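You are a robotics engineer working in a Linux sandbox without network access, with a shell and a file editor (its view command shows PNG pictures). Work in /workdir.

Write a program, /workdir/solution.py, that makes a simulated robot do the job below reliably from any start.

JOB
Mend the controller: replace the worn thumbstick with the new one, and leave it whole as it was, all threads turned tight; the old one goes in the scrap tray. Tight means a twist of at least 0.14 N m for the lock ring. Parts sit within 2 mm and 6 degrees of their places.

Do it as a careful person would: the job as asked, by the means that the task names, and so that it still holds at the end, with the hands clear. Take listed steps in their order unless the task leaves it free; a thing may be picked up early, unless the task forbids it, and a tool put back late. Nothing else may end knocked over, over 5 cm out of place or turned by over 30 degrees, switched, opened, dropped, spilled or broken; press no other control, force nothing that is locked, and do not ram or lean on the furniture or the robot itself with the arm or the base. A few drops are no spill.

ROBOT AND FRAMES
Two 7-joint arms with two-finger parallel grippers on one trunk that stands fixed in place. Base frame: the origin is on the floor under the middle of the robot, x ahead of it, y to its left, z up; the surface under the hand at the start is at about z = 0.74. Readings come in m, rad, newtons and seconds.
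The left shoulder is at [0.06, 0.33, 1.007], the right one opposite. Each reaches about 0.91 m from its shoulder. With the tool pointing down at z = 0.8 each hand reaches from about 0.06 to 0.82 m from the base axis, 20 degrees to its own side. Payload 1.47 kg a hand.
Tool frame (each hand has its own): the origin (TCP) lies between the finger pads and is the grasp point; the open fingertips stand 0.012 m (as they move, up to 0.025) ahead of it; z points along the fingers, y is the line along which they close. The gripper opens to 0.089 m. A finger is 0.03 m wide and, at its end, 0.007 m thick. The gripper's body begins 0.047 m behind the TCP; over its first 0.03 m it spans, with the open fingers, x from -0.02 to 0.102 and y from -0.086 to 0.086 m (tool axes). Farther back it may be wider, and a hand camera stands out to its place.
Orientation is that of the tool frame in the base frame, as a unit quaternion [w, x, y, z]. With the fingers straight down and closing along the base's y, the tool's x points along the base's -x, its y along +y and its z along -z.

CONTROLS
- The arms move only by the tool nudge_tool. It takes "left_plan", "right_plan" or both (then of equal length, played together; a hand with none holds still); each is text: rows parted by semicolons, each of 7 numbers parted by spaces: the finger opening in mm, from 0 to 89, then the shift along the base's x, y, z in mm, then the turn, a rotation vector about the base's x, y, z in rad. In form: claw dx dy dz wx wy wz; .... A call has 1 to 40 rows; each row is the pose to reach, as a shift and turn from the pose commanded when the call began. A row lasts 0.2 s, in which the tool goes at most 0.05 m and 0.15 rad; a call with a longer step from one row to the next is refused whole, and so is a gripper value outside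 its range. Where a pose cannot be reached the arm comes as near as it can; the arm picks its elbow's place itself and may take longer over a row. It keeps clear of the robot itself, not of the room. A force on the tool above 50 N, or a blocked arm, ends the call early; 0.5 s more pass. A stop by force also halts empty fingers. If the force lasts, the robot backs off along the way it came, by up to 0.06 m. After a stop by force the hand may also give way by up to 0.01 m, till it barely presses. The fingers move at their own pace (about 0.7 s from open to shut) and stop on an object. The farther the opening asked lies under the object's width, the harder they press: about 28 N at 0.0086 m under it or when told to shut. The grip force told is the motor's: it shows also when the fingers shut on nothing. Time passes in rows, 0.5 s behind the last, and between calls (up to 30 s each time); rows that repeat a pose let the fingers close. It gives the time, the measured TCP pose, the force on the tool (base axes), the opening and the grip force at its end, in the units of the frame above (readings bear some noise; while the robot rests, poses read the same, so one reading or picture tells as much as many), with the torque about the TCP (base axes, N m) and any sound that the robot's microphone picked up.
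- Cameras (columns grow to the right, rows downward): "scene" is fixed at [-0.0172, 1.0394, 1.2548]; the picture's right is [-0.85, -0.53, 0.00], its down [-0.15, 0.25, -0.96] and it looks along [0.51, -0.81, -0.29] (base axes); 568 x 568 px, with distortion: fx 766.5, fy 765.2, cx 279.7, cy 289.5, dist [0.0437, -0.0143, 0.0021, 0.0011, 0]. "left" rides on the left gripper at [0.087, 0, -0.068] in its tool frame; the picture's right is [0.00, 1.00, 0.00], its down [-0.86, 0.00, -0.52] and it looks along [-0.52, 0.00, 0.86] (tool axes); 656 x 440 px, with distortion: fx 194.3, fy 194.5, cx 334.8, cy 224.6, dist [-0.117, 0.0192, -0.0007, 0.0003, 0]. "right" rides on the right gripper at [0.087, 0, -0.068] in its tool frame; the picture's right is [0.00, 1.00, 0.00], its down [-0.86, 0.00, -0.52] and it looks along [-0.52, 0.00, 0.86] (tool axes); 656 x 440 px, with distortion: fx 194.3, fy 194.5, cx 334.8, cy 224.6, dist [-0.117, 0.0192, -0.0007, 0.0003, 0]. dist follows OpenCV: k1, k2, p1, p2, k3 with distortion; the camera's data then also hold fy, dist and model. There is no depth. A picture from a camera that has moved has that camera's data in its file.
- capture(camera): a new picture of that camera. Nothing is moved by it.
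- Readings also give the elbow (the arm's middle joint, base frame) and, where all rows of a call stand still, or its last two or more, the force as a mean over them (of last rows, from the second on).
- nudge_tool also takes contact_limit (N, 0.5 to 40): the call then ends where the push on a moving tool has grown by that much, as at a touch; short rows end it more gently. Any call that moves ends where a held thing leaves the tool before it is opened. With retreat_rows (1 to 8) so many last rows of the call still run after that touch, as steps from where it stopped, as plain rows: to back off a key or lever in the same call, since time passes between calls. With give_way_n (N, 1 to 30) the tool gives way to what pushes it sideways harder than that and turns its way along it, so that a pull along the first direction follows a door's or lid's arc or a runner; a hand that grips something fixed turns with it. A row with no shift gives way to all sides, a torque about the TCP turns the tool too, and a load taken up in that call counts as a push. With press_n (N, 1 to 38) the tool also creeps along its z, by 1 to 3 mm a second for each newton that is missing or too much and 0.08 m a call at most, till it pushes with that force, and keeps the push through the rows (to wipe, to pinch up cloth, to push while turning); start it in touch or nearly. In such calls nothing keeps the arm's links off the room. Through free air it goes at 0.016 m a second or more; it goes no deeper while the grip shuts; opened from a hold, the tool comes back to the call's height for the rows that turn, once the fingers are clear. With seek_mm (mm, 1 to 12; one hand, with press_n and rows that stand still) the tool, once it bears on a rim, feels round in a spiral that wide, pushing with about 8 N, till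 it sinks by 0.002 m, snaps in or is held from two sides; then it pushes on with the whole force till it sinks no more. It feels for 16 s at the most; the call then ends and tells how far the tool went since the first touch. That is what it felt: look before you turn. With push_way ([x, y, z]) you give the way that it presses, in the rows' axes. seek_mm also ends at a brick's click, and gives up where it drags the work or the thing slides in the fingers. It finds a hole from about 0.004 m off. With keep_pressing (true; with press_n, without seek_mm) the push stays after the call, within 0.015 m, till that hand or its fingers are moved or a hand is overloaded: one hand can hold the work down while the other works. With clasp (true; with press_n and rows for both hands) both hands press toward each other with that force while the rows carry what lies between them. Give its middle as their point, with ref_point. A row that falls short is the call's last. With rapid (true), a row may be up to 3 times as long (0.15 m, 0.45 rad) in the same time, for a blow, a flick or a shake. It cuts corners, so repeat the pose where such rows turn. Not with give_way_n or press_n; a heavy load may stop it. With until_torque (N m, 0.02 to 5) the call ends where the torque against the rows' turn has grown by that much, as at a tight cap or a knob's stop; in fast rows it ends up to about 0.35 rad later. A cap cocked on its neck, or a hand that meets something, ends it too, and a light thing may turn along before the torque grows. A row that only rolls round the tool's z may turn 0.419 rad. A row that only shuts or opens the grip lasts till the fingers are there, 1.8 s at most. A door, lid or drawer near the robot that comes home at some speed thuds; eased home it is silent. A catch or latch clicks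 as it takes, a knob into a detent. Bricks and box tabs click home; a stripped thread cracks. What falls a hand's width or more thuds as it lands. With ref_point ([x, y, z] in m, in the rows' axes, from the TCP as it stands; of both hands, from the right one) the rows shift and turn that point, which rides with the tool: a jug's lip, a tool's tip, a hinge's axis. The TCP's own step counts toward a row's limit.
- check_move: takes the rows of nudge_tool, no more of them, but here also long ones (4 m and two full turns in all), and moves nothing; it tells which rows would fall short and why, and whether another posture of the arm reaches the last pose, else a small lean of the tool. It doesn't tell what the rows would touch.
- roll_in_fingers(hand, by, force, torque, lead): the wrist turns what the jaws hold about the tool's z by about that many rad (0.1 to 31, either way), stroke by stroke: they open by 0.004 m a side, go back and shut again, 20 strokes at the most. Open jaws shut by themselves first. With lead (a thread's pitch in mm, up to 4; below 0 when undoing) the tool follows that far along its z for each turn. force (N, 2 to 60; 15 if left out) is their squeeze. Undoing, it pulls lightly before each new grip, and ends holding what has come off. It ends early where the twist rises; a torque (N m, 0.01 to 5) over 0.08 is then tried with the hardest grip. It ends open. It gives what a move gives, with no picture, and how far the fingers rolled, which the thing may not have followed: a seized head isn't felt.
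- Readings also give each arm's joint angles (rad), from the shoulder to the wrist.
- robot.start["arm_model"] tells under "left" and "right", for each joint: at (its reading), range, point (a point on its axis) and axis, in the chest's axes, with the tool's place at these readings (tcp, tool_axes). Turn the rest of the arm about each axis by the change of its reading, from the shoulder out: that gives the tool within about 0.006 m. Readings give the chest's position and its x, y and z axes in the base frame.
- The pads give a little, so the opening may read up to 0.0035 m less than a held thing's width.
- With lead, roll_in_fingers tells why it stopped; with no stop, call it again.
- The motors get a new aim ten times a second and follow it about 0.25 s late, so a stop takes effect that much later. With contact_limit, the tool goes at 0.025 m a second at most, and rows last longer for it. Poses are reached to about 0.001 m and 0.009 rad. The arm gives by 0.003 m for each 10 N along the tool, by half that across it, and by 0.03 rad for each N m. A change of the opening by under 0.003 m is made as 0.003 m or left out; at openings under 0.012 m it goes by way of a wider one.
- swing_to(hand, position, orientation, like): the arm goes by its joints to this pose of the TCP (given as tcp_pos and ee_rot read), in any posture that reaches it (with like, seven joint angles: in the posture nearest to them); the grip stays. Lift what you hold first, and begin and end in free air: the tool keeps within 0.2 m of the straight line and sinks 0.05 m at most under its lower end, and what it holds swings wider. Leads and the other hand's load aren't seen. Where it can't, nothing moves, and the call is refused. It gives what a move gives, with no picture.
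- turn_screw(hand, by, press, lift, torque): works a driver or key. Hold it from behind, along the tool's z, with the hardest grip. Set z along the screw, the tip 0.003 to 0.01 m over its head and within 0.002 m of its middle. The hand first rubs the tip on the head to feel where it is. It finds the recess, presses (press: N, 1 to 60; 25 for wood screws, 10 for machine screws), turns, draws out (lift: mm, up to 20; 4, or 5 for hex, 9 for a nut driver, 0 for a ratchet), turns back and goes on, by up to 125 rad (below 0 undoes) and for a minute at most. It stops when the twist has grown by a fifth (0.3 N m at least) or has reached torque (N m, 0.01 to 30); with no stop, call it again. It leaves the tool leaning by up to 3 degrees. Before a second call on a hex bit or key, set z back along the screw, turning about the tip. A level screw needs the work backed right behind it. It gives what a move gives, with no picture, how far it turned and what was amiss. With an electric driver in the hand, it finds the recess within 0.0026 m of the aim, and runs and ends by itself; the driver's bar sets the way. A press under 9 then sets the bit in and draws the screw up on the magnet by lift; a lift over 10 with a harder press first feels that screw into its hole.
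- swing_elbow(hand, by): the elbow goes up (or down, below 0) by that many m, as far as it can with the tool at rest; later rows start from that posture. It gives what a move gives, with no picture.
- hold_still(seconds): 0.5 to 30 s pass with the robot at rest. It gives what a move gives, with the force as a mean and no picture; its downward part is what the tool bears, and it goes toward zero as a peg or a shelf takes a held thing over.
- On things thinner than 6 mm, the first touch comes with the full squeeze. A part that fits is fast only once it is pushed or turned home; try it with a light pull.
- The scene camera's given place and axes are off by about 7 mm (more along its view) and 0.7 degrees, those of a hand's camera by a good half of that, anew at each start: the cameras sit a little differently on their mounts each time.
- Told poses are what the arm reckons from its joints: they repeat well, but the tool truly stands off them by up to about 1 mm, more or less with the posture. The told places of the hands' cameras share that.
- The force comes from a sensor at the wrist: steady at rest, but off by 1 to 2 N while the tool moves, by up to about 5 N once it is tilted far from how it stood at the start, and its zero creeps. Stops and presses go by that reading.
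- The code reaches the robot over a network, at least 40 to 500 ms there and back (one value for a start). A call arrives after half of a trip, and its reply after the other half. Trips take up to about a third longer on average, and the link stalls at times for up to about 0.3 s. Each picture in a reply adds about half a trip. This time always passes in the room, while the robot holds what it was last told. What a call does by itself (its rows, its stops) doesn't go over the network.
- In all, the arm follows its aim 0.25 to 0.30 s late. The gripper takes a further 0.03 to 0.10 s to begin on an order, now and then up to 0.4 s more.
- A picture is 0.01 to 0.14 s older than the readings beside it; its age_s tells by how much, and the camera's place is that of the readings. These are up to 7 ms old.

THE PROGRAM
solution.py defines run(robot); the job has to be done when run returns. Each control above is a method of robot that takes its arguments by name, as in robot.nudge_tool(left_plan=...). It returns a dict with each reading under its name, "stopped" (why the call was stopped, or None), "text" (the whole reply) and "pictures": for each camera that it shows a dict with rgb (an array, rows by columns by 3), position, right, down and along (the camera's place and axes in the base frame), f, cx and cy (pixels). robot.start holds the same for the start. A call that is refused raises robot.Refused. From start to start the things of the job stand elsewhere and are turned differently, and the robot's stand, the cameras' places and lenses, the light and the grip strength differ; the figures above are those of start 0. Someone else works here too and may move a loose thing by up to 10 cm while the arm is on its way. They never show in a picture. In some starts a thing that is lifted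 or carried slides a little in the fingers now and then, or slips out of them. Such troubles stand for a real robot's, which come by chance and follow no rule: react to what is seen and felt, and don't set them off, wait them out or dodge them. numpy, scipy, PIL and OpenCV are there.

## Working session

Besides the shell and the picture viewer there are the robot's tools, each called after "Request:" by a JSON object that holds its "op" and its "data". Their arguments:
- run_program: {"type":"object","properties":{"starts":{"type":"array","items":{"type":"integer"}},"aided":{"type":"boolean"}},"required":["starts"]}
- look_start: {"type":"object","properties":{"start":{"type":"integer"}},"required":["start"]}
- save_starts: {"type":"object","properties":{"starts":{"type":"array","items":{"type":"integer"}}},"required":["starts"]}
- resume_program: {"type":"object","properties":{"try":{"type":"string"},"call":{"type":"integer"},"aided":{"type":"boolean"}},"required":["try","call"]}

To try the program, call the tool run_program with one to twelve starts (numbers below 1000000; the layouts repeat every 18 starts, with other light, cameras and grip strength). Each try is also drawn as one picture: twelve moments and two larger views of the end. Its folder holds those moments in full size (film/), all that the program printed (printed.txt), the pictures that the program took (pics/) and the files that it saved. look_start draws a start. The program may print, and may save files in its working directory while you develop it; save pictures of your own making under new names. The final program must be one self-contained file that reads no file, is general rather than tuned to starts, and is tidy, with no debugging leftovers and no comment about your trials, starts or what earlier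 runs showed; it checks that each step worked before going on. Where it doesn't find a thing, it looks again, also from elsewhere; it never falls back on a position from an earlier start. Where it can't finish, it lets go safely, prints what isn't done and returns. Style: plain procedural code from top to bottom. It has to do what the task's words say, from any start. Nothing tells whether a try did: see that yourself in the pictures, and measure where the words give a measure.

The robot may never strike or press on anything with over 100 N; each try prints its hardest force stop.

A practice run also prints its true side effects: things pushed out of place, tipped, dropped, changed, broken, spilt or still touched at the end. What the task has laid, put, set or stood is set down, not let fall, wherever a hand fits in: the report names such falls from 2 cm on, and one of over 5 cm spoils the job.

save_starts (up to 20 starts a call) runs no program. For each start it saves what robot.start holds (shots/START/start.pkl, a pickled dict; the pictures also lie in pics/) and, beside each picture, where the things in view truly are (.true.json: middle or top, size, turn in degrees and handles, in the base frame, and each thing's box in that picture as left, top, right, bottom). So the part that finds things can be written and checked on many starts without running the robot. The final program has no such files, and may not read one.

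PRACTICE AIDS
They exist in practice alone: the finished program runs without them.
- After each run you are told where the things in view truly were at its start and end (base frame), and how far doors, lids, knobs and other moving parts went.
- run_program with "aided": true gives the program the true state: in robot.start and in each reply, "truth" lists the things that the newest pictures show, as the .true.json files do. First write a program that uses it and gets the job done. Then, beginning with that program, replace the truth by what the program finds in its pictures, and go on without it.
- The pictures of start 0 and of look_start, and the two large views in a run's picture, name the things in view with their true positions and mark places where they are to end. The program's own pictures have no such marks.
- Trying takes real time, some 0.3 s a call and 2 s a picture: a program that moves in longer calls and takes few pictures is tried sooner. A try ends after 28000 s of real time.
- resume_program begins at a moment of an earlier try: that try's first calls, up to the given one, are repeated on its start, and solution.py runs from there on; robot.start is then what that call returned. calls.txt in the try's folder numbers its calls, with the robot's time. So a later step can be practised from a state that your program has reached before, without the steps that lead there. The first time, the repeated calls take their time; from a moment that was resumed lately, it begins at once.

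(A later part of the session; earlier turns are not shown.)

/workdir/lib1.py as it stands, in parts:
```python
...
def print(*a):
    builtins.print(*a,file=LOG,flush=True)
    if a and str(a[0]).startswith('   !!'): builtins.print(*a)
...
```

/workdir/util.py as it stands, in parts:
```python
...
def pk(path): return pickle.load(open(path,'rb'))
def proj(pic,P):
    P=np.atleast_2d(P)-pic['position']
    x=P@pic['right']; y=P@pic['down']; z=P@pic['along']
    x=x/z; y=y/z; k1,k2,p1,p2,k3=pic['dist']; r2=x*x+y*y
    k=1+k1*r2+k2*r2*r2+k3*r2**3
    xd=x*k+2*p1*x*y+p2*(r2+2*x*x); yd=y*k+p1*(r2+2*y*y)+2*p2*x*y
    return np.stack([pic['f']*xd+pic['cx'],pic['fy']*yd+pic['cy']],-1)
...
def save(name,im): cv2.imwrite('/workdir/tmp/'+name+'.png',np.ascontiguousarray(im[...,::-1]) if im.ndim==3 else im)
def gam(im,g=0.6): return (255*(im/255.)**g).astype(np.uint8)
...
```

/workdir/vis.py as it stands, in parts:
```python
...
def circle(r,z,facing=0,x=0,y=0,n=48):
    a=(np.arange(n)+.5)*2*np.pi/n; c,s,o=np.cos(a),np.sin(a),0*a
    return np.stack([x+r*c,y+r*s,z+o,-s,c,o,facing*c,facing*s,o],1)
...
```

View /workdir/tmp/a.png

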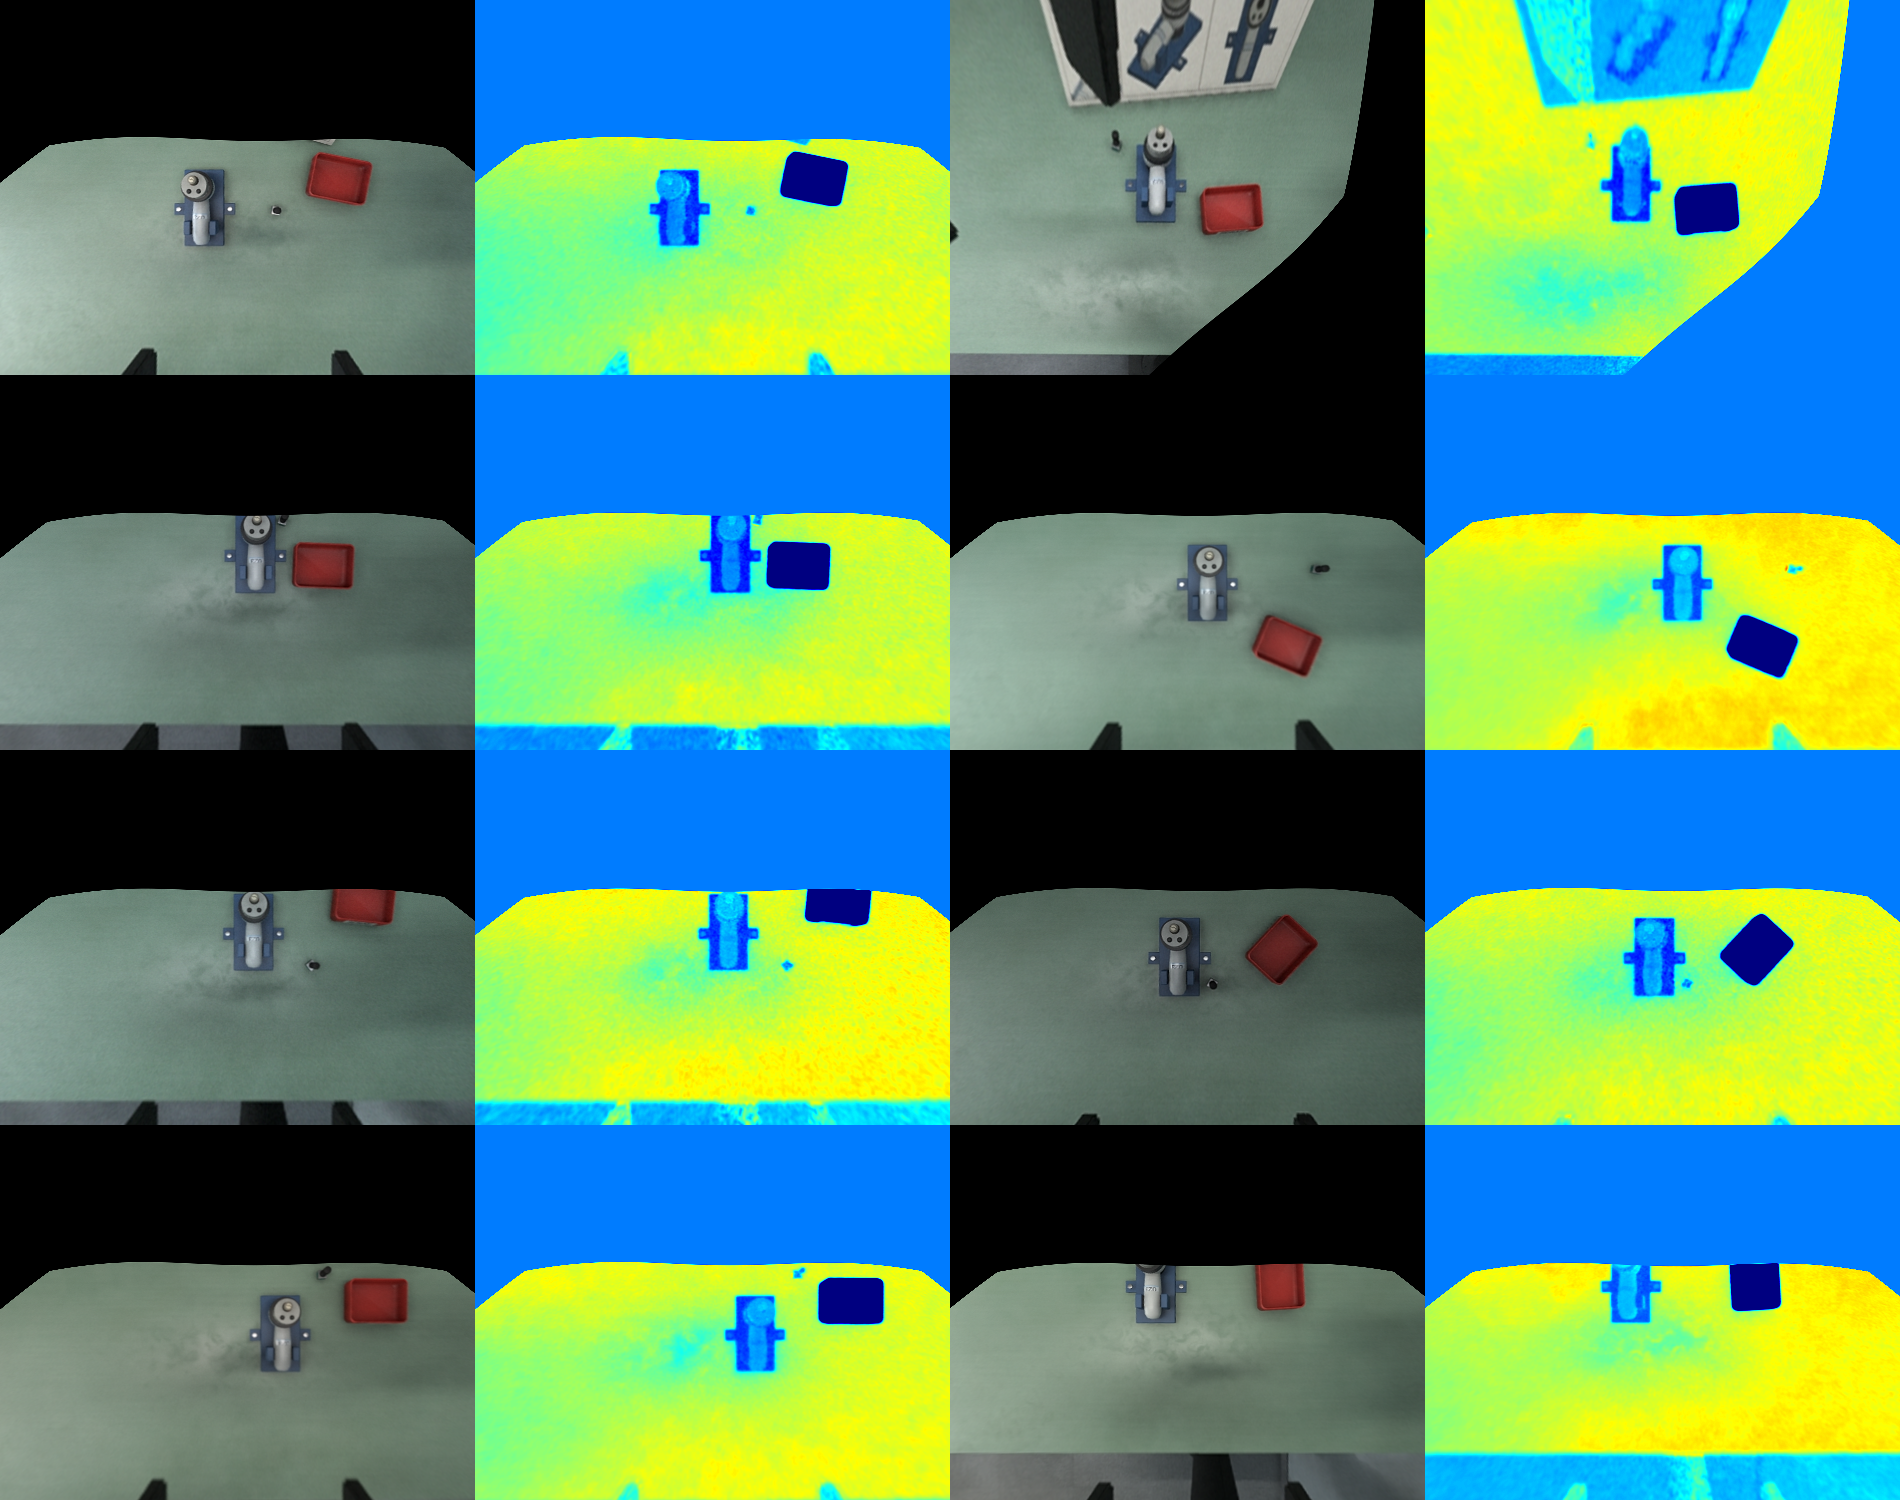

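```bash
mkdir -p /workdir/src && cd /workdir && cat > src/a_geometry.py <<'E'
"""Swaps the controller's worn thumbstick for the new one, with the left arm and its camera.

Things are found by laying edge models of them over the pictures. Poses are 4 x 4 matrices in the
base frame. A part's origin lies under its middle, with z along its axis; the controller's origin
lies on the table under the middle of its head, with x pointing away from the handle.
"""
import cv2
import numpy as np
from scipy.spatial.transform import Rotation

MM = 0.001


# ---------------------------------------------------------------- poses

def frame(position=(0, 0, 0), turn=(0, 0, 0)):
    pose = np.eye(4)
    pose[:3, :3] = Rotation.from_rotvec(turn).as_matrix()
    pose[:3, 3] = position
    return pose


def apply(pose, points):
    return np.asarray(points) @ pose[:3, :3].T + pose[:3, 3]


def nudged(pose, shift=(0, 0, 0), turn=(0, 0, 0)):
    """The pose shifted along, and turned in place about, the axes that it is given in."""
    result = frame(pose[:3, 3] + shift, turn)
    result[:3, :3] = result[:3, :3] @ pose[:3, :3]
    return result


def difference(start, goal):
    """The shift and the turn that take one pose to another."""
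    return goal[:3, 3] - start[:3, 3], Rotation.from_matrix(goal[:3, :3] @ start[:3, :3].T).as_rotvec()


def heading(pose):
    return np.arctan2(pose[1, 0], pose[0, 0])


def wrapped(angle, period=2 * np.pi):
    return (angle + period / 2) % period - period / 2


# ---------------------------------------------------------------- shapes
# An edge point is a row of 12 numbers: its place, its direction, and the normals of the two faces
# that meet there. It shows where one of the faces looks at the camera and the other looks away.

def rim(radius, z, slopes=(0, 180), at=(0, 0), count=36):
    """A level circle between faces whose normals rise by these angles; by default a marking."""
    angle = (np.arange(count) + 0.5) * 2 * np.pi / count
    out = np.stack([np.cos(angle), np.sin(angle), 0 * angle], 1)
    normals = [out * np.cos(slope) + [0, 0, np.sin(slope)] for slope in np.radians(slopes)]
    return np.hstack([out * radius + [*at, z], np.cross([0, 0, 1], out), *normals])


def line(start, end, count, normal=(0, 0, 0), other=(0, 0, 0)):
    run = np.subtract(end, start)
    places = start + np.linspace(0.12, 0.88, count)[:, None] * run
    return np.hstack([places, np.tile([*run / np.linalg.norm(run), *normal, *other], (count, 1))])


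def moved(edges, pose):
    directions = edges[:, 3:].reshape(-1, 3) @ pose[:3, :3].T
    return np.hstack([apply(pose, edges[:, :3]), directions.reshape(-1, 9)])


def around(edges, count):
    return np.vstack([moved(edges, frame(turn=(0, 0, 2 * np.pi * k / count))) for k in range(count)])


def mirrored(edges):
    return np.vstack([edges, edges * np.tile([1, -1, 1], 4)])


def flank(radius, low, high):
    return around(line((radius, 0, low), (radius, 0, high), 3, (1, -0.132, 0), (1, 0.132, 0)), 24)


def wall(start, end, height, count):
    out = (end[1] - start[1], start[0] - end[0], 0)
    return np.vstack([line((*start, height), (*end, height), count, out, (0, 0, 1)),
                      line((*start, 0), (*end, 0), count, out, (0, 0, -1))])


def shape(edges, tubes=(), boxes=()):
    """Edges with the solids that hide them, given in mm.

    A tube is x, y, inner and outer radius, bottom and top; a box is its ranges in x, y and z.
    """
    edges = np.vstack(edges)
    edges[:, :3] *= MM
    return {'edges': edges, 'tubes': np.reshape(tubes, (-1, 6)) * MM, 'boxes': np.reshape(boxes, (-1, 6)) * MM}


def joined(*items):
    """One shape made of several, each given with its place."""
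    return {'edges': np.vstack([moved(part['edges'], frame(at)) for part, at in items]),
            'tubes': np.vstack([part['tubes'] + [x, y, 0, 0, z, z] for part, (x, y, z) in items]),
            'boxes': np.vstack([part['boxes'] + np.repeat(at, 2) for part, at in items])}


E
cat > src/c_vision.py <<'E'
# ---------------------------------------------------------------- pictures

def tip_ahead(gap):
    """How far the fingertips stand ahead of the tool's origin at this opening."""
    return np.interp(gap / MM, [30, 42, 54, 68, 89], [25.2, 24, 22, 19, 12]) * MM


def hand_boxes(gap):
    """Fingers, finger links and the gripper's body, in the tool frame."""
    inner, tip = gap / 2 / MM, tip_ahead(gap) / MM
    return MM * np.array([[-16, 16, inner - 1, inner + 9, tip - 50, tip + 1],
                          [-16, 16, -inner - 9, -inner + 1, tip - 50, tip + 1],
                          [-11, 11, inner, inner + 18, tip - 50, tip - 6],
                          [-11, 11, -inner - 18, -inner, tip - 50, tip - 6],
                          [-35, 35, -90, 90, -200, tip - 48]])


def make_view(picture, tool, gap, correction):
    camera = frame(picture['position'])
    camera[:3, :3] = Rotation.from_matrix(np.stack([picture[k] for k in ('right', 'down', 'along')], 1)).as_matrix()
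    image = cv2.GaussianBlur(picture['rgb'].astype(np.float32), (0, 0), 0.7)
    return {'lens': picture, 'camera': camera @ correction, 'tool': tool, 'gap': gap, 'image': image}


def pixels(view, points):
    lens = view['lens']
    seen = apply(np.linalg.inv(view['camera']), points)
    depth = np.maximum(seen[..., 2], 0.01)
    x, y = seen[..., 0] / depth, seen[..., 1] / depth
    k1, k2, p1, p2, k3 = lens['dist']
    r2 = x * x + y * y
    swell = 1 + r2 * (k1 + r2 * (k2 + r2 * k3))
    return np.stack([lens['f'] * (x * swell + 2 * p1 * x * y + p2 * (r2 + 2 * x * x)) + lens['cx'],
                     lens['fy'] * (y * swell + 2 * p2 * x * y + p1 * (r2 + 2 * y * y)) + lens['cy']], -1)


def sample(image, spots):
    """The image's values at a two-dimensional array of pixel positions."""
    return cv2.remap(image, spots.astype(np.float32), None, cv2.INTER_LINEAR)


def behind_boxes(eye, points, boxes):
    ray = (eye - points)[:, None] + 1e-9
    first, second = (boxes[:, 0::2] - points[:, None]) / ray, (boxes[:, 1::2] - points[:, None]) / ray
    entry, leave = np.minimum(first, second).max(2), np.maximum(first, second).min(2)
    return (np.minimum(leave, 1) > np.maximum(entry, 0)).any(1)


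def in_sight(view, points):
    """Which points lie in the picture and are not covered by the hand."""
    spots = pixels(view, points)
    height, width = view['image'].shape[:2]
    to_tool = np.linalg.inv(view['tool'])
    covered = behind_boxes(apply(to_tool, view['camera'][:3, 3]), apply(to_tool, points), hand_boxes(view['gap']))
    return ~covered & (spots > 6).all(1) & (spots < [width - 7, height - 7]).all(1)


def visible_edges(view, model, pose):
    edges = model['edges']
    eye = apply(np.linalg.inv(pose), view['camera'][:3, 3])
    rays = eye - edges[:, :3]
    edges = edges[(rays * edges[:, 6:9]).sum(1) * (rays * edges[:, 9:]).sum(1) <= 1e-12]
    points = edges[:, :3]
    rays = (eye - points) / np.linalg.norm(eye - points, axis=1, keepdims=True)
    hidden = ~in_sight(view, apply(pose, points)) | behind_boxes(eye, points, model['boxes'])
    way = points[:, None] + rays[:, None] * np.geomspace(0.001, 0.12, 45)[:, None]
    for x, y, inner, outer, bottom, top in model['tubes']:
        radius = np.hypot(way[..., 0] - x, way[..., 1] - y)
        hidden |= ((radius >= inner) & (radius < outer) & (way[..., 2] > bottom) & (way[..., 2] < top)).any(1)
    return edges[~hidden]


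def outline(view, edges, pose):
    """Where edge points fall in the picture, and the direction across the edge there."""
    spots = pixels(view, apply(pose, edges[:, :3]))
    along = pixels(view, apply(pose, edges[:, :3] + 1e-4 * edges[:, 3:6])) - spots
    along /= np.linalg.norm(along, axis=1, keepdims=True) + 1e-12
    return spots, along[:, ::-1] * [1, -1]


def relative_step(first, second):
    """The difference between two colours, with hue stressed, in units of a just clear edge."""
    step = first - second
    step = step + 0.73 * (step - step.mean(-1, keepdims=True))
    return step / (0.12 * ((first + second).mean(-1, keepdims=True) / 2 + 25))


def nearest_edges(view, spots, across, reach):
    """For each spot, how many pixels across it the picture has an edge, and how clear that is."""
    offsets = np.arange(-reach - 0.5, reach + 0.51, 0.25)
    way, half = spots[:, None] + offsets[:, None] * across[:, None], 0.7 * across[:, None]
    first, second = sample(view['image'], way + half), sample(view['image'], way - half)
    clear = (relative_step(first, second) ** 2).sum(-1)
    steep = cv2.GaussianBlur(np.sqrt(clear) * ((first + second).mean(-1) + 50), (7, 1), 1.2)
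    peak = (steep >= np.roll(steep, 1, 1)) & (steep > np.roll(steep, -1, 1))
    peak[:, [0, -1]] = False
    row = np.arange(len(spots))
    best = np.maximum(np.argmax(peak * steep * np.exp(-0.5 * (offsets / reach) ** 2), 1), 1)
    before, top, after = (steep[row, best + k] for k in (-1, 0, 1))
    between = 0.125 * (before - after) / np.minimum(before - 2 * top + after, -1e-6)
    found, clear = peak[row, best], clear[row, best]
    return offsets[best] + found * between, found * clear / (1 + clear)


def fit(views, model, pose, slack, camera_slack=(0,) * 6, reaches=(3, 2, 1.5, 1.2, 1.2)):
    """Pulls a model onto the edges in the views.

    The slacks say how far the pose and the camera may be off (shifts, then turns; 0 holds one).
    Returns the pose, the share of its outline that the pictures bear out, and the camera's correction.
    """
    spread = np.array([*slack, *camera_slack], float)
    free = np.flatnonzero(spread)
    change = np.zeros(12)

    def changed(by):
        return nudged(pose, by[:3], by[3:6]), frame(by[6:9], by[9:])

    def misses(by):
        guess, correction = changed(by)
        return np.concatenate([((pixels(dict(view, camera=view['camera'] @ correction), apply(guess, points)) - marks)
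                                * across).sum(1) for view, points, marks, across, _ in matches])

    for reach in reaches:
        guess, correction = changed(change)
        matches = []
        for view in views:
            corrected = dict(view, camera=view['camera'] @ correction)
            edges = visible_edges(corrected, model, guess)
            if len(edges) >= 10:
                spots, across = outline(corrected, edges, guess)
                offsets, clear = nearest_edges(view, spots, across, reach)
                matches.append((view, edges[:, :3], spots + offsets[:, None] * across, across, clear))
        if not matches:
            return pose, 0.0, np.eye(4)
        clear = np.concatenate([match[4] for match in matches])
        miss = misses(change)
        slopes = np.stack([(misses(change + 1e-5 * np.eye(12)[k]) - miss) / 1e-5 for k in free], 1)
        for _ in range(4):
            weight = clear / (1 + (miss / (0.25 * reach)) ** 2)
            step = np.linalg.solve(slopes.T @ (weight[:, None] * slopes) + np.diag(spread[free] ** -2),
                                   slopes.T @ (weight * miss) + change[free] / spread[free] ** 2)
            change[free] -= step
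            miss = miss - slopes @ step
    guess, correction = changed(change)
    return guess, float(np.mean(clear * np.exp(-(miss / 0.7) ** 2))), correction


def edge_field(view):
    """For each pixel, how clear its edge is and, as a doubled angle, which way it runs."""
    if 'field' not in view:
        image = view['image']
        sideways, down = (0.7 * relative_step(np.roll(image, -1, axis), np.roll(image, 1, axis)) for axis in (1, 0))
        xx, yy, xy = (sideways ** 2).sum(-1), (down ** 2).sum(-1), (sideways * down).sum(-1)
        view['field'] = np.dstack([xx - yy, 2 * xy]) / (2 + xx + yy)[..., None]
    return view['field']


def best_shift(view, model, pose, shifts):
    """The score and pose of the shift under which the model's outline best follows the picture's edges."""
    edges = visible_edges(view, model, pose)
    if len(edges) < 20:
        return 0.0, pose
    x, y = outline(view, edges, pose)[1].T
    field = sample(edge_field(view), pixels(view, apply(pose, edges[:, :3]) + shifts[:, None]))
    scores = (field[..., 0] * (x * x - y * y) + field[..., 1] * 2 * x * y).sum(1) / (len(edges) + 10)
    return scores.max(), nudged(pose, shifts[np.argmax(scores)])


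def square(half, step):
    """Level shifts on a square grid."""
    ticks = np.arange(-half, half + step / 2, step)
    return np.stack(np.meshgrid(ticks, ticks, [0]), -1).reshape(-1, 3)


E
cat > dev2.py <<'E'
import glob,json,os,pickle,time,util
from util import pk,save,gam
exec(open('/workdir/src/a_geometry.py').read()); exec(open('/workdir/src/c_vision.py').read())
np.set_printoptions(precision=2,suppress=True,linewidth=170)
G0=dict(ringR=27.3,ringRb=27.6,ringZb=0.6,ringZt=11,ringr=21.95,ringZi=11.3,ringrl=24,ringZl=.5,ringF=27.5,
 plR=20.9,plZ=16.55,flR=23.8,flZ=0.2,hR=7.9,hX=7.2,bR=3.7,bX=-10.4,bY=8.05,hZ=16.6,
 coR=10.8,coRb=10.7,coZb=0,coZt=7,cor=7.3,corb=7.6,coZi=6.8,coZib=0.3,coF=10.9,
 sA=8.4,sZ=11.4,tA=5,tZ0=1.2,tZ1=8.8,capR=6.7,capZ=31.6,capZb=24.5,capRb=6.7,capF=7,doR=6.8,doZ=12,doR2=5.5,doZ2=15,
 cX1=39.9,cX0=-114.85,cY=39.9,cZ=6.4,tbX1=-27.75,tbX0=-52.15,tbY=62.1,tbZ=2.75,ringAt=42,plateAt=49)
def shapes(G):
    g=type('g',(),G)
    ring=shape([rim(g.ringRb,g.ringZb,(-90,0),count=48),rim(g.ringR,g.ringZt,(0,90),count=48),rim(g.ringr,g.ringZi,count=48),rim(g.ringrl,g.ringZl,(180,270))],[[0,0,22.3,26.5,8.5,10],[0,0,24.3,26.5,1,9]])
    plate=shape([rim(g.plR,g.plZ,(0,90),count=48),rim(g.flR,g.flZ,(-90,0),count=48),rim(g.hR,g.hZ,at=(g.hX,0),count=24),mirrored(rim(g.bR,g.hZ,at=(g.bX,g.bY),count=16))],[[0,0,0,20.6,1,16.2],[0,0,0,23,.6,2]])
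    collar=shape([rim(g.coRb,g.coZb,(-90,0)),rim(g.coR,g.coZt,(0,90)),rim(g.cor,g.coZi,(90,180),count=24),rim(g.corb,g.coZib,(180,270),count=24),flank(g.coF,1,7)],[[0,0,8,10.3,.8,6.3]])
    a=g.sA; n1,n2=(1,0,-.35),(-1,0,-.35)
    side=np.vstack([line((a,-a,g.sZ),(a,a,g.sZ),8),line((a,a,0),(a,a,g.sZ),4,(1,0,0),(0,1,0)),line((a,-g.tA,g.tZ0),(a,g.tA,g.tZ0),5,n1,n2),line((a,-g.tA,g.tZ1),(a,g.tA,g.tZ1),5,n1,n2),mirrored(line((a,g.tA,g.tZ0),(a,g.tA,g.tZ1),3,n1,n2))])
    stick=shape([around(side,4),rim(g.capR,g.capZ,(0,90),count=28),rim(g.capRb,g.capZb,(-90,0),count=28),flank(g.capF,24,32),rim(g.doR,g.doZ,(-90,25),count=24),rim(g.doR2,g.doZ2,(25,60),count=24)],[[0,0,0,6.4,25,31.2],[0,0,0,5.2,11,15]],[[-8.1,8.1,-8.1,8.1,0.3,11]])
    half=np.vstack([wall((g.cX1,0),(g.cX1,g.cY),g.cZ,8),wall((g.cX1,g.cY),(-24,g.cY),g.cZ,12),wall((-56,g.cY),(g.cX0,g.cY),g.cZ,12),wall((g.cX0,g.cY),(g.cX0,18),g.cZ,4),
        wall((g.tbX1,43),(g.tbX1,g.tbY),g.tbZ,4),wall((g.tbX0,g.tbY),(g.tbX0,43),g.tbZ,4),wall((g.tbX1,g.tbY),(g.tbX0,g.tbY),g.tbZ,5)])
    cradle=shape([mirrored(half)],[[0,0,0,26,25,45],[0,0,0,16,6,25]],[[-114.5,39.5,-39.5,39.5,.3,6],[-118,-20,-19,19,10,42],[-96,-62,-30,30,6,36]])
    r2=dict(ring,edges=ring['edges'][:96])
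    whole=joined((cradle,(0,0,0)),(r2,(0,0,g.ringAt*MM)),(plate,(0,0,g.plateAt*MM)))
    whole['tubes']=np.vstack([whole['tubes'],np.array([7,0,0,7.5,66,77.5])*MM])
    return dict(ring=ring,plate=plate,collar=collar,stick=stick,cradle=cradle,whole=whole)
NAMES=dict(ring='lock ring',plate='face plate',collar='dust collar',stick='new thumbstick')
def LV(D,n,fix=np.eye(4)):
    d=pk(D+'/'+n+'.pkl'); r=d['r']; q=r['left_ee_rot']; t=frame(r['left_tcp_pos'],Rotation.from_quat([*q[1:],q[0]]).as_rotvec())
    v=make_view(d['pic'],t,r['left_finger_gap'],fix); v['truth']={t['name']:t for t in d['truth'] or [] if 'centre' in t}; v['name']=D+'/'+n; return v
def draw(v,shp,pose,half=20,n=400,dots=True):
    uv=pixels(v,apply(pose,visible_edges(v,shp,pose)[:,:3])); al=pixels(v,apply(pose,shp['edges'][:,:3]))
    c=np.round((al.max(0)+al.min(0))/2).astype(int); half=max(half,int((al.max(0)-al.min(0)).max()/2)+6); k=n/(2*half)
    M=np.array([[k,0,-(c[0]-half)*k],[0,k,-(c[1]-half)*k]],float)
    im=gam(cv2.warpAffine(v['lens']['rgb'],M,(n,n),flags=cv2.INTER_CUBIC),0.7).copy()
    if dots:
      for p in uv@M[:,:2].T+M[:,2]: cv2.circle(im,(int(p[0]*16),int(p[1]*16)),16,(255,0,255),-1,cv2.LINE_AA,4)
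    return im
def sheet(name,ims,n=4):
    ims=list(ims)+[ims[0]*0]*(-len(ims)%n); save(name,np.vstack([np.hstack(ims[i:i+n]) for i in range(0,len(ims),n)]))
def matches(views,model,pose,reach=1.2):
    out=[]
    for v in views:
        E=np.hstack([model['edges']]); e=visible_edges(v,model,pose)
        idx=np.array([np.flatnonzero((E==r).all(1))[0] for r in e],int)
        uv,n=outline(v,e,pose); off,w=nearest_edges(v,uv,n,reach); out.append((v,idx,uv+off[:,None]*n,n,w))
    return out
RUNS=['runs/007_start1']+sorted(glob.glob('runs/010_start*'))
E
cat > t7.py <<'E'
from dev2 import *
import sys
from scipy.optimize import least_squares
cal=pk('cal.pkl'); G=dict(G0)
KEYS=dict(ring='ringR ringRb ringZb ringZt ringr ringZi ringrl ringZl',plate='plR plZ flR flZ hR hX bR bX bY hZ',collar='coR coRb coZb coZt cor corb coZi coZib coF',stick='sA sZ tA tZ0 tZ1 capR capZ capZb capRb capF doR doZ doR2 doZ2')
for part in sys.argv[1:]:
  keys=KEYS[part].split(); tag={'stick':'new'}.get(part,part); name=NAMES[part]
  for it in range(3):
    SH=shapes(G); data=[]; ims=[]
    for D in RUNS:
        if not os.path.exists(D+'/'+tag+'_see.pkl'): continue
        fix=cal[D][1]; vs=[LV(D,tag+'_'+s,fix) for s in ('see','hov','at2','put')]
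        t=vs[0]['truth'][name]; vs=[v for v in vs if v['truth'][name]['centre']==t['centre']]
        p0=frame([*t['centre'][:2],.74],[0,0,np.radians(t['yaw']+90)])
        sc,p=best_shift(vs[0],SH[part],p0,square(.003,.0005))
        sl=[.01,.01,0,0,0,.1*(part in('plate','stick'))]
        p,q,_=fit(vs,SH[part],p,sl,reaches=(2,1.5,1.2,1.2))
        data.append((p,matches(vs,SH[part],p)))
        if it==2:
            print(D,len(vs),(p-p0)[:3,3]*1000,np.degrees(heading(p)).round(1),t['yaw'],round(sc,2),round(q,2),np.concatenate([(fit([v],SH[part],p,sl)[0]-p)[:2,3]*1000 for v in vs])); ims+=[draw(v,SH[part],p,20) for v in vs[:3]]
    def f(x):
        g=dict(G); g.update({k:G[k]+x[i] for i,k in enumerate(keys)}); E=shapes(g)[part]['edges'][:,:3]; out=[x[:len(keys)]*0.7]
        for j,(p,dump) in enumerate(data):
            y=x[len(keys)+3*j:][:3]*1e-3; m=nudged(p,[*y[:2],0],[0,0,y[2]*30*(part in('plate','stick'))]); out.append(y)
            out+=[np.sqrt(w)*((pixels(v,apply(m,E[ok]))-uv)*n).sum(1) for v,ok,uv,n,w in dump]
        return np.concatenate(out)
    r=least_squares(f,np.zeros(len(keys)+3*len(data)),loss='cauchy',f_scale=.35,max_nfev=8)
    G.update({k:round(float(G[k]+r.x[i]),2) for i,k in enumerate(keys)}); print({k:G[k] for k in keys},np.median(abs(r.fun)))
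  sheet(part,ims[:6],3)
json.dump(G,open('G2.json','w'))
E
python t7.py ring plate collar stick; python -c "
import cv2,numpy as np
cv2.imwrite('tmp/a.png',cv2.resize(np.vstack([np.hstack([cv2.imread('tmp/%s.png'%n) for n in r]) for r in (('ring','plate'),('collar','stick'))]),None,fx=.7,fy=.7,interpolation=cv2.INTER_AREA))"
```

```text
{'ringR': 27.26, 'ringRb': 27.78, 'ringZb': 0.63, 'ringZt': 10.36, 'ringr': 21.91, 'ringZi': 10.79, 'ringrl': 24.1, 'ringZl': 0.39} 0.16215001679907728
{'ringR': 27.25, 'ringRb': 27.79, 'ringZb': 0.61, 'ringZt': 10.35, 'ringr': 21.9, 'ringZi': 10.77, 'ringrl': 24.19, 'ringZl': 0.27} 0.16635593122822287
runs/007_start1 4 [-0.84  0.26  0.  ] -1.0 -91.0 0.51 0.68 [-0.03 -0.01  0.13  0.09 -0.02 -0.12 -0.1   0.04]
runs/010_start0 4 [-0.1   0.21  0.  ] 0.0 -90.0 0.5 0.66 [ 0.01  0.03  0.02  0.03 -0.09 -0.18  0.06  0.16]
runs/010_start13 4 [ 0.38 -0.21  0.  ] -1.0 -91.0 0.47 0.65 [ 0.02  0.04  0.06 -0.13 -0.03  0.04 -0.04  0.05]
runs/010_start14 4 [-0.97 -1.72  0.  ] 0.0 -90.0 0.45 0.62 [ 0.14  0.21 -0.12  0.08  0.03 -0.11  0.06 -0.16]
runs/010_start17 4 [-0.6  -0.09  0.  ] 0.0 -90.0 0.45 0.6 [ 0.27  0.25 -0.02 -0.08  0.05 -0.07 -0.13  0.04]
runs/010_start2 4 [-0.38  0.61  0.  ] -1.0 -91.0 0.5 0.64 [-0.06  0.12  0.22  0.05 -0.38  0.04 -0.08 -0.19]
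runs/010_start5 4 [-1.45 -0.38  0.  ] 0.0 -90.0 0.44 0.59 [ 0.05 -0.09  0.32  0.3  -0.06  0.01 -0.22 -0.1 ]
runs/010_start7 4 [-0.89 -0.09  0.  ] 0.0 -90.0 0.51 0.69 [ 0.08 -0.17  0.11  0.05 -0.05  0.1  -0.2  -0.01]
{'ringR': 27.25, 'ringRb': 27.79, 'ringZb': 0.61, 'ringZt': 10.35, 'ringr': 21.9, 'ringZi': 10.77, 'ringrl': 24.24, 'ringZl': 0.21} 0.16523701928976342
{'plR': 20.89, 'plZ': 16.53, 'flR': 23.79, 'flZ': -0.01, 'hR': 7.9, 'hX': 7.31, 'bR': 3.7, 'bX': -10.39, 'bY': 8.06, 'hZ': 16.62} 0.1613141422695042
{'plR': 20.89, 'plZ': 16.53, 'flR': 23.77, 'flZ': -0.1, 'hR': 7.9, 'hX': 7.31, 'bR': 3.7, 'bX': -10.4, 'bY': 8.06, 'hZ': 16.62} 0.16108539786357362
runs/007_start1 4 [-1.47  0.22  0.  ] -0.1 -90.0 0.75 0.72 [ 0.07  0.12  0.05  0.03 -0.01 -0.11 -0.1  -0.06]
runs/010_start0 4 [-0.71  0.13  0.  ] 0.3 -90.0 0.7 0.69 [-0.07  0.13  0.16 -0.01  0.04 -0.07 -0.06 -0.01]
runs/010_start13 4 [-0.6  -0.08  0.  ] 0.0 -90.0 0.72 0.7 [-0.1   0.12  0.02 -0.15  0.1   0.06  0.07 -0.07]
runs/010_start14 4 [-0.61 -0.97  0.  ] -0.2 -90.0 0.7 0.66 [ 0.12  0.16 -0.19 -0.18 -0.1  -0.22  0.02 -0.04]
runs/010_start17 4 [-0.86  0.48  0.  ] -6.9 -97.0 0.71 0.67 [ 0.01  0.05  0.1  -0.04 -0.23 -0.05  0.03 -0.05]
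runs/010_start2 4 [-0.42  0.65  0.  ] -0.7 -91.0 0.75 0.66 [-0.14 -0.13 -0.16  0.04  0.04  0.07  0.38  0.09]
runs/010_start5 4 [-1.25 -0.28  0.  ] -0.9 -91.0 0.69 0.63 [ 0.01  0.09  0.05 -0.07  0.04 -0.12 -0.2   0.06]
runs/010_start7 4 [-0.55  0.25  0.  ] 0.1 -90.0 0.75 0.73 [-0.01 -0.08 -0.06  0.1   0.13  0.03 -0.05 -0.09]
{'plR': 20.89, 'plZ': 16.54, 'flR': 23.75, 'flZ': -0.2, 'hR': 7.9, 'hX': 7.3, 'bR': 3.7, 'bX': -10.4, 'bY': 8.06, 'hZ': 16.62} 0.16112620676946643
{'coR': 10.8, 'coRb': 10.72, 'coZb': -0.11, 'coZt': 6.97, 'cor': 7.27, 'corb': 7.6, 'coZi': 6.67, 'coZib': 0.3, 'coF': 10.84} 0.15736948942396914
{'coR': 10.8, 'coRb': 10.71, 'coZb': -0.13, 'coZt': 6.98, 'cor': 7.27, 'corb': 7.62, 'coZi': 6.67, 'coZib': 0.26, 'coF': 10.84} 0.16035142986178005
runs/007_start1 4 [-1.06  0.98  0.  ] 0.0 -90.0 0.72 0.77 [ 0.19  0.11 -0.    0.06 -0.27 -0.21 -0.03 -0.03]
runs/010_start0 4 [-0.32  0.59  0.  ] 0.0 -90.0 0.72 0.73 [-0.14 -0.1   0.04 -0.08  0.15 -0.03 -0.29  0.45]
runs/010_start13 4 [0.26 0.08 0.  ] 17.0 -73.0 0.71 0.74 [-0.02  0.05  0.1   0.08 -0.16 -0.34 -0.04  0.15]
runs/010_start14 4 [-0.95 -1.01  0.  ] 0.0 -90.0 0.69 0.71 [-0.04  0.24  0.13 -0.24  0.09 -0.2  -0.12  0.04]
runs/010_start17 4 [-0.45 -0.21  0.  ] 0.0 -90.0 0.69 0.73 [-0.09 -0.01  0.06 -0.01  0.13 -0.09 -0.14  0.1 ]
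runs/010_start2 3 [-0.01  0.61  0.  ] 0.0 -90.0 0.72 0.76 [ 0.24  0.07 -0.14  0.19 -0.09 -0.22]
runs/010_start5 4 [-1.56 -0.29  0.  ] -1.0 -91.0 0.68 0.69 [-0.18  0.07  0.22  0.07  0.24 -0.09 -0.27 -0.06]
runs/010_start7 4 [-0.5  -0.43  0.  ] 0.0 -90.0 0.72 0.78 [ 0.3  -0.05  0.04  0.03 -0.09 -0.06 -0.22  0.14]
{'coR': 10.8, 'coRb': 10.71, 'coZb': -0.11, 'coZt': 6.97, 'cor': 7.27, 'corb': 7.62, 'coZi': 6.67, 'coZib': 0.27, 'coF': 10.84} 0.16409144714877918
{'sA': 8.4, 'sZ': 11.41, 'tA': 4.98, 'tZ0': 0.99, 'tZ1': 8.65, 'capR': 6.66, 'capZ': 31.52, 'capZb': 24.5, 'capRb': 6.73, 'capF': 6.69, 'doR': 6.54, 'doZ': 11.06, 'doR2': 6.73, 'doZ2': 14.03} 0.19781819242065882
{'sA': 8.4, 'sZ': 11.38, 'tA': 4.99, 'tZ0': 0.83, 'tZ1': 8.6, 'capR': 6.66, 'capZ': 31.48, 'capZb': 24.49, 'capRb': 6.74, 'capF': 6.68, 'doR': 6.49, 'doZ': 10.57, 'doR2': 7.24, 'doZ2': 13.57} 0.1946357363685155
runs/007_start1 4 [-0.7   0.51  0.  ] -179.7 90.0 0.54 0.65 [-0.04  0.12  0.09 -0.12 -0.13  0.04  0.1  -0.01]
runs/010_start0 4 [ 0.31 -0.3   0.  ] -91.2 -180.0 0.56 0.55 [-0.28  0.12  0.04 -0.12  0.27 -0.08  0.18  0.17]
runs/010_start13 4 [ 0.29 -0.65  0.  ] -89.8 -179.0 0.51 0.58 [-0.06 -0.    0.1   0.01 -0.18 -0.27  0.19  0.11]
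runs/010_start14 4 [-0.54 -1.87  0.  ] -1.2 -90.0 0.55 0.58 [-0.04 -0.03 -0.17  0.01 -0.    0.24  0.51 -0.19]
runs/010_start17 4 [ 0.35 -0.56  0.  ] -89.2 -179.0 0.52 0.54 [ 0.06  0.17  0.24  0.01 -0.22 -0.13 -0.02  0.07]
runs/010_start2 4 [0.63 0.4  0.  ] -178.7 91.0 0.54 0.62 [-0.04  0.04  0.    0.07  0.03 -0.08 -0.    0.06]
runs/010_start5 4 [-0.44 -0.33  0.  ] -89.4 -180.0 0.5 0.51 [-0.05  0.09  0.03  0.07  0.19  0.23  0.   -0.41]
runs/010_start7 4 [-0.31 -0.21  0.  ] -89.9 -180.0 0.59 0.63 [ 0.07 -0.29 -0.09 -0.08 -0.13  0.2   0.05  0.09]
{'sA': 8.39, 'sZ': 11.46, 'tA': 4.99, 'tZ0': 0.83, 'tZ1': 8.68, 'capR': 6.68, 'capZ': 31.55, 'capZb': 24.51, 'capRb': 6.71, 'capF': 6.68, 'doR': 6.49, 'doZ': 10.57, 'doR2': 7.22, 'doZ2': 13.53} 0.18417288346930497
```

View /workdir/tmp/a.png

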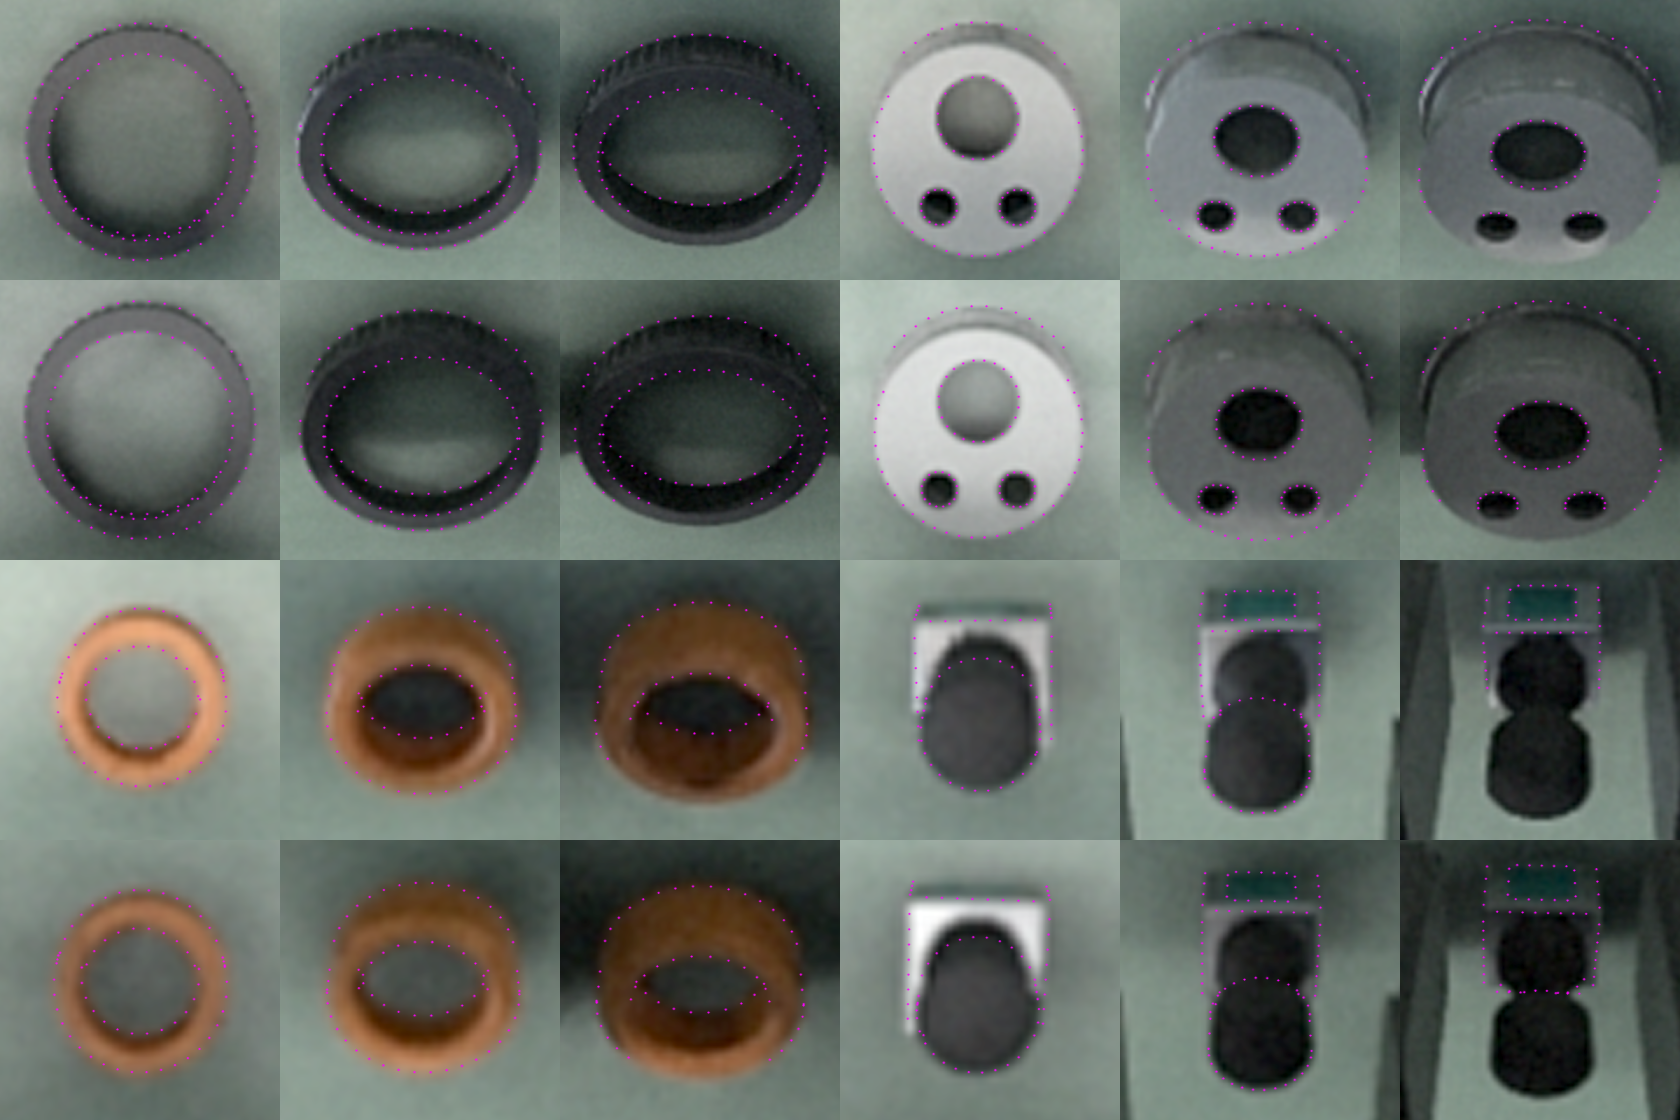

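```bash
cd /workdir && python - <<'E'
import re
s=open('src/c_vision.py').read()
old=s[s.index('def hand_boxes'):s.index('def make_view')]
new='''def hand_boxes(gap):
    """Fingers, finger links and the gripper's body, in the tool frame."""
    inner, tip = gap / 2 / MM, tip_ahead(gap) / MM
    side = np.array([[-15.5, 15.5, inner - 0.5, inner + 8, tip - 42, tip + 0.5],
                     [-12, 12, inner, inner + 17, tip - 50, tip - 24],
                     [-14, 14, 14, inner + 30, -50, tip - 38]])
    other_side = side[:, [0, 1, 3, 2, 4, 5]] * [1, 1, -1, -1, 1, 1]
    return MM * np.vstack([side, other_side, [-25, 36, -86, 86, -200, -47]])


'''
open('src/c_vision.py','w').write(s.replace(old,new))
E
cat > t8.py <<'E'
from dev2 import *
cal=pk('cal.pkl'); D='runs/010_start5'; ims=[]
for n in ['cal1','ring_see','plate_see','collar_see','new_grip2','new_cap']:
    v=LV(D,n,cal[D][1]); P=square(.4,.0007)+[0,0,.1]; P=apply(v['tool'],P); ok=in_sight(v,P); uv=pixels(v,P[ok]).round().astype(int)
    m=np.zeros((440,656),np.uint8); m[uv[:,1],uv[:,0]]=1; m=cv2.morphologyEx(m,cv2.MORPH_CLOSE,np.ones((3,3)))
    im=cv2.resize(gam(v['lens']['rgb'],.5),None,fx=2,fy=2); cs,_=cv2.findContours(cv2.resize(m,None,fx=2,fy=2),cv2.RETR_LIST,cv2.CHAIN_APPROX_NONE); cv2.drawContours(im,cs,-1,(255,0,255),1)
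    ims.append(im[400:,300:1050]); print(n,v['gap'])
sheet('a',ims,2)
E
python t8.py
```

```text
cal1 0.0889
ring_see 0.0698
plate_see 0.0577
collar_see 0.0339
new_grip2 0.0168
new_cap 0.0137
```

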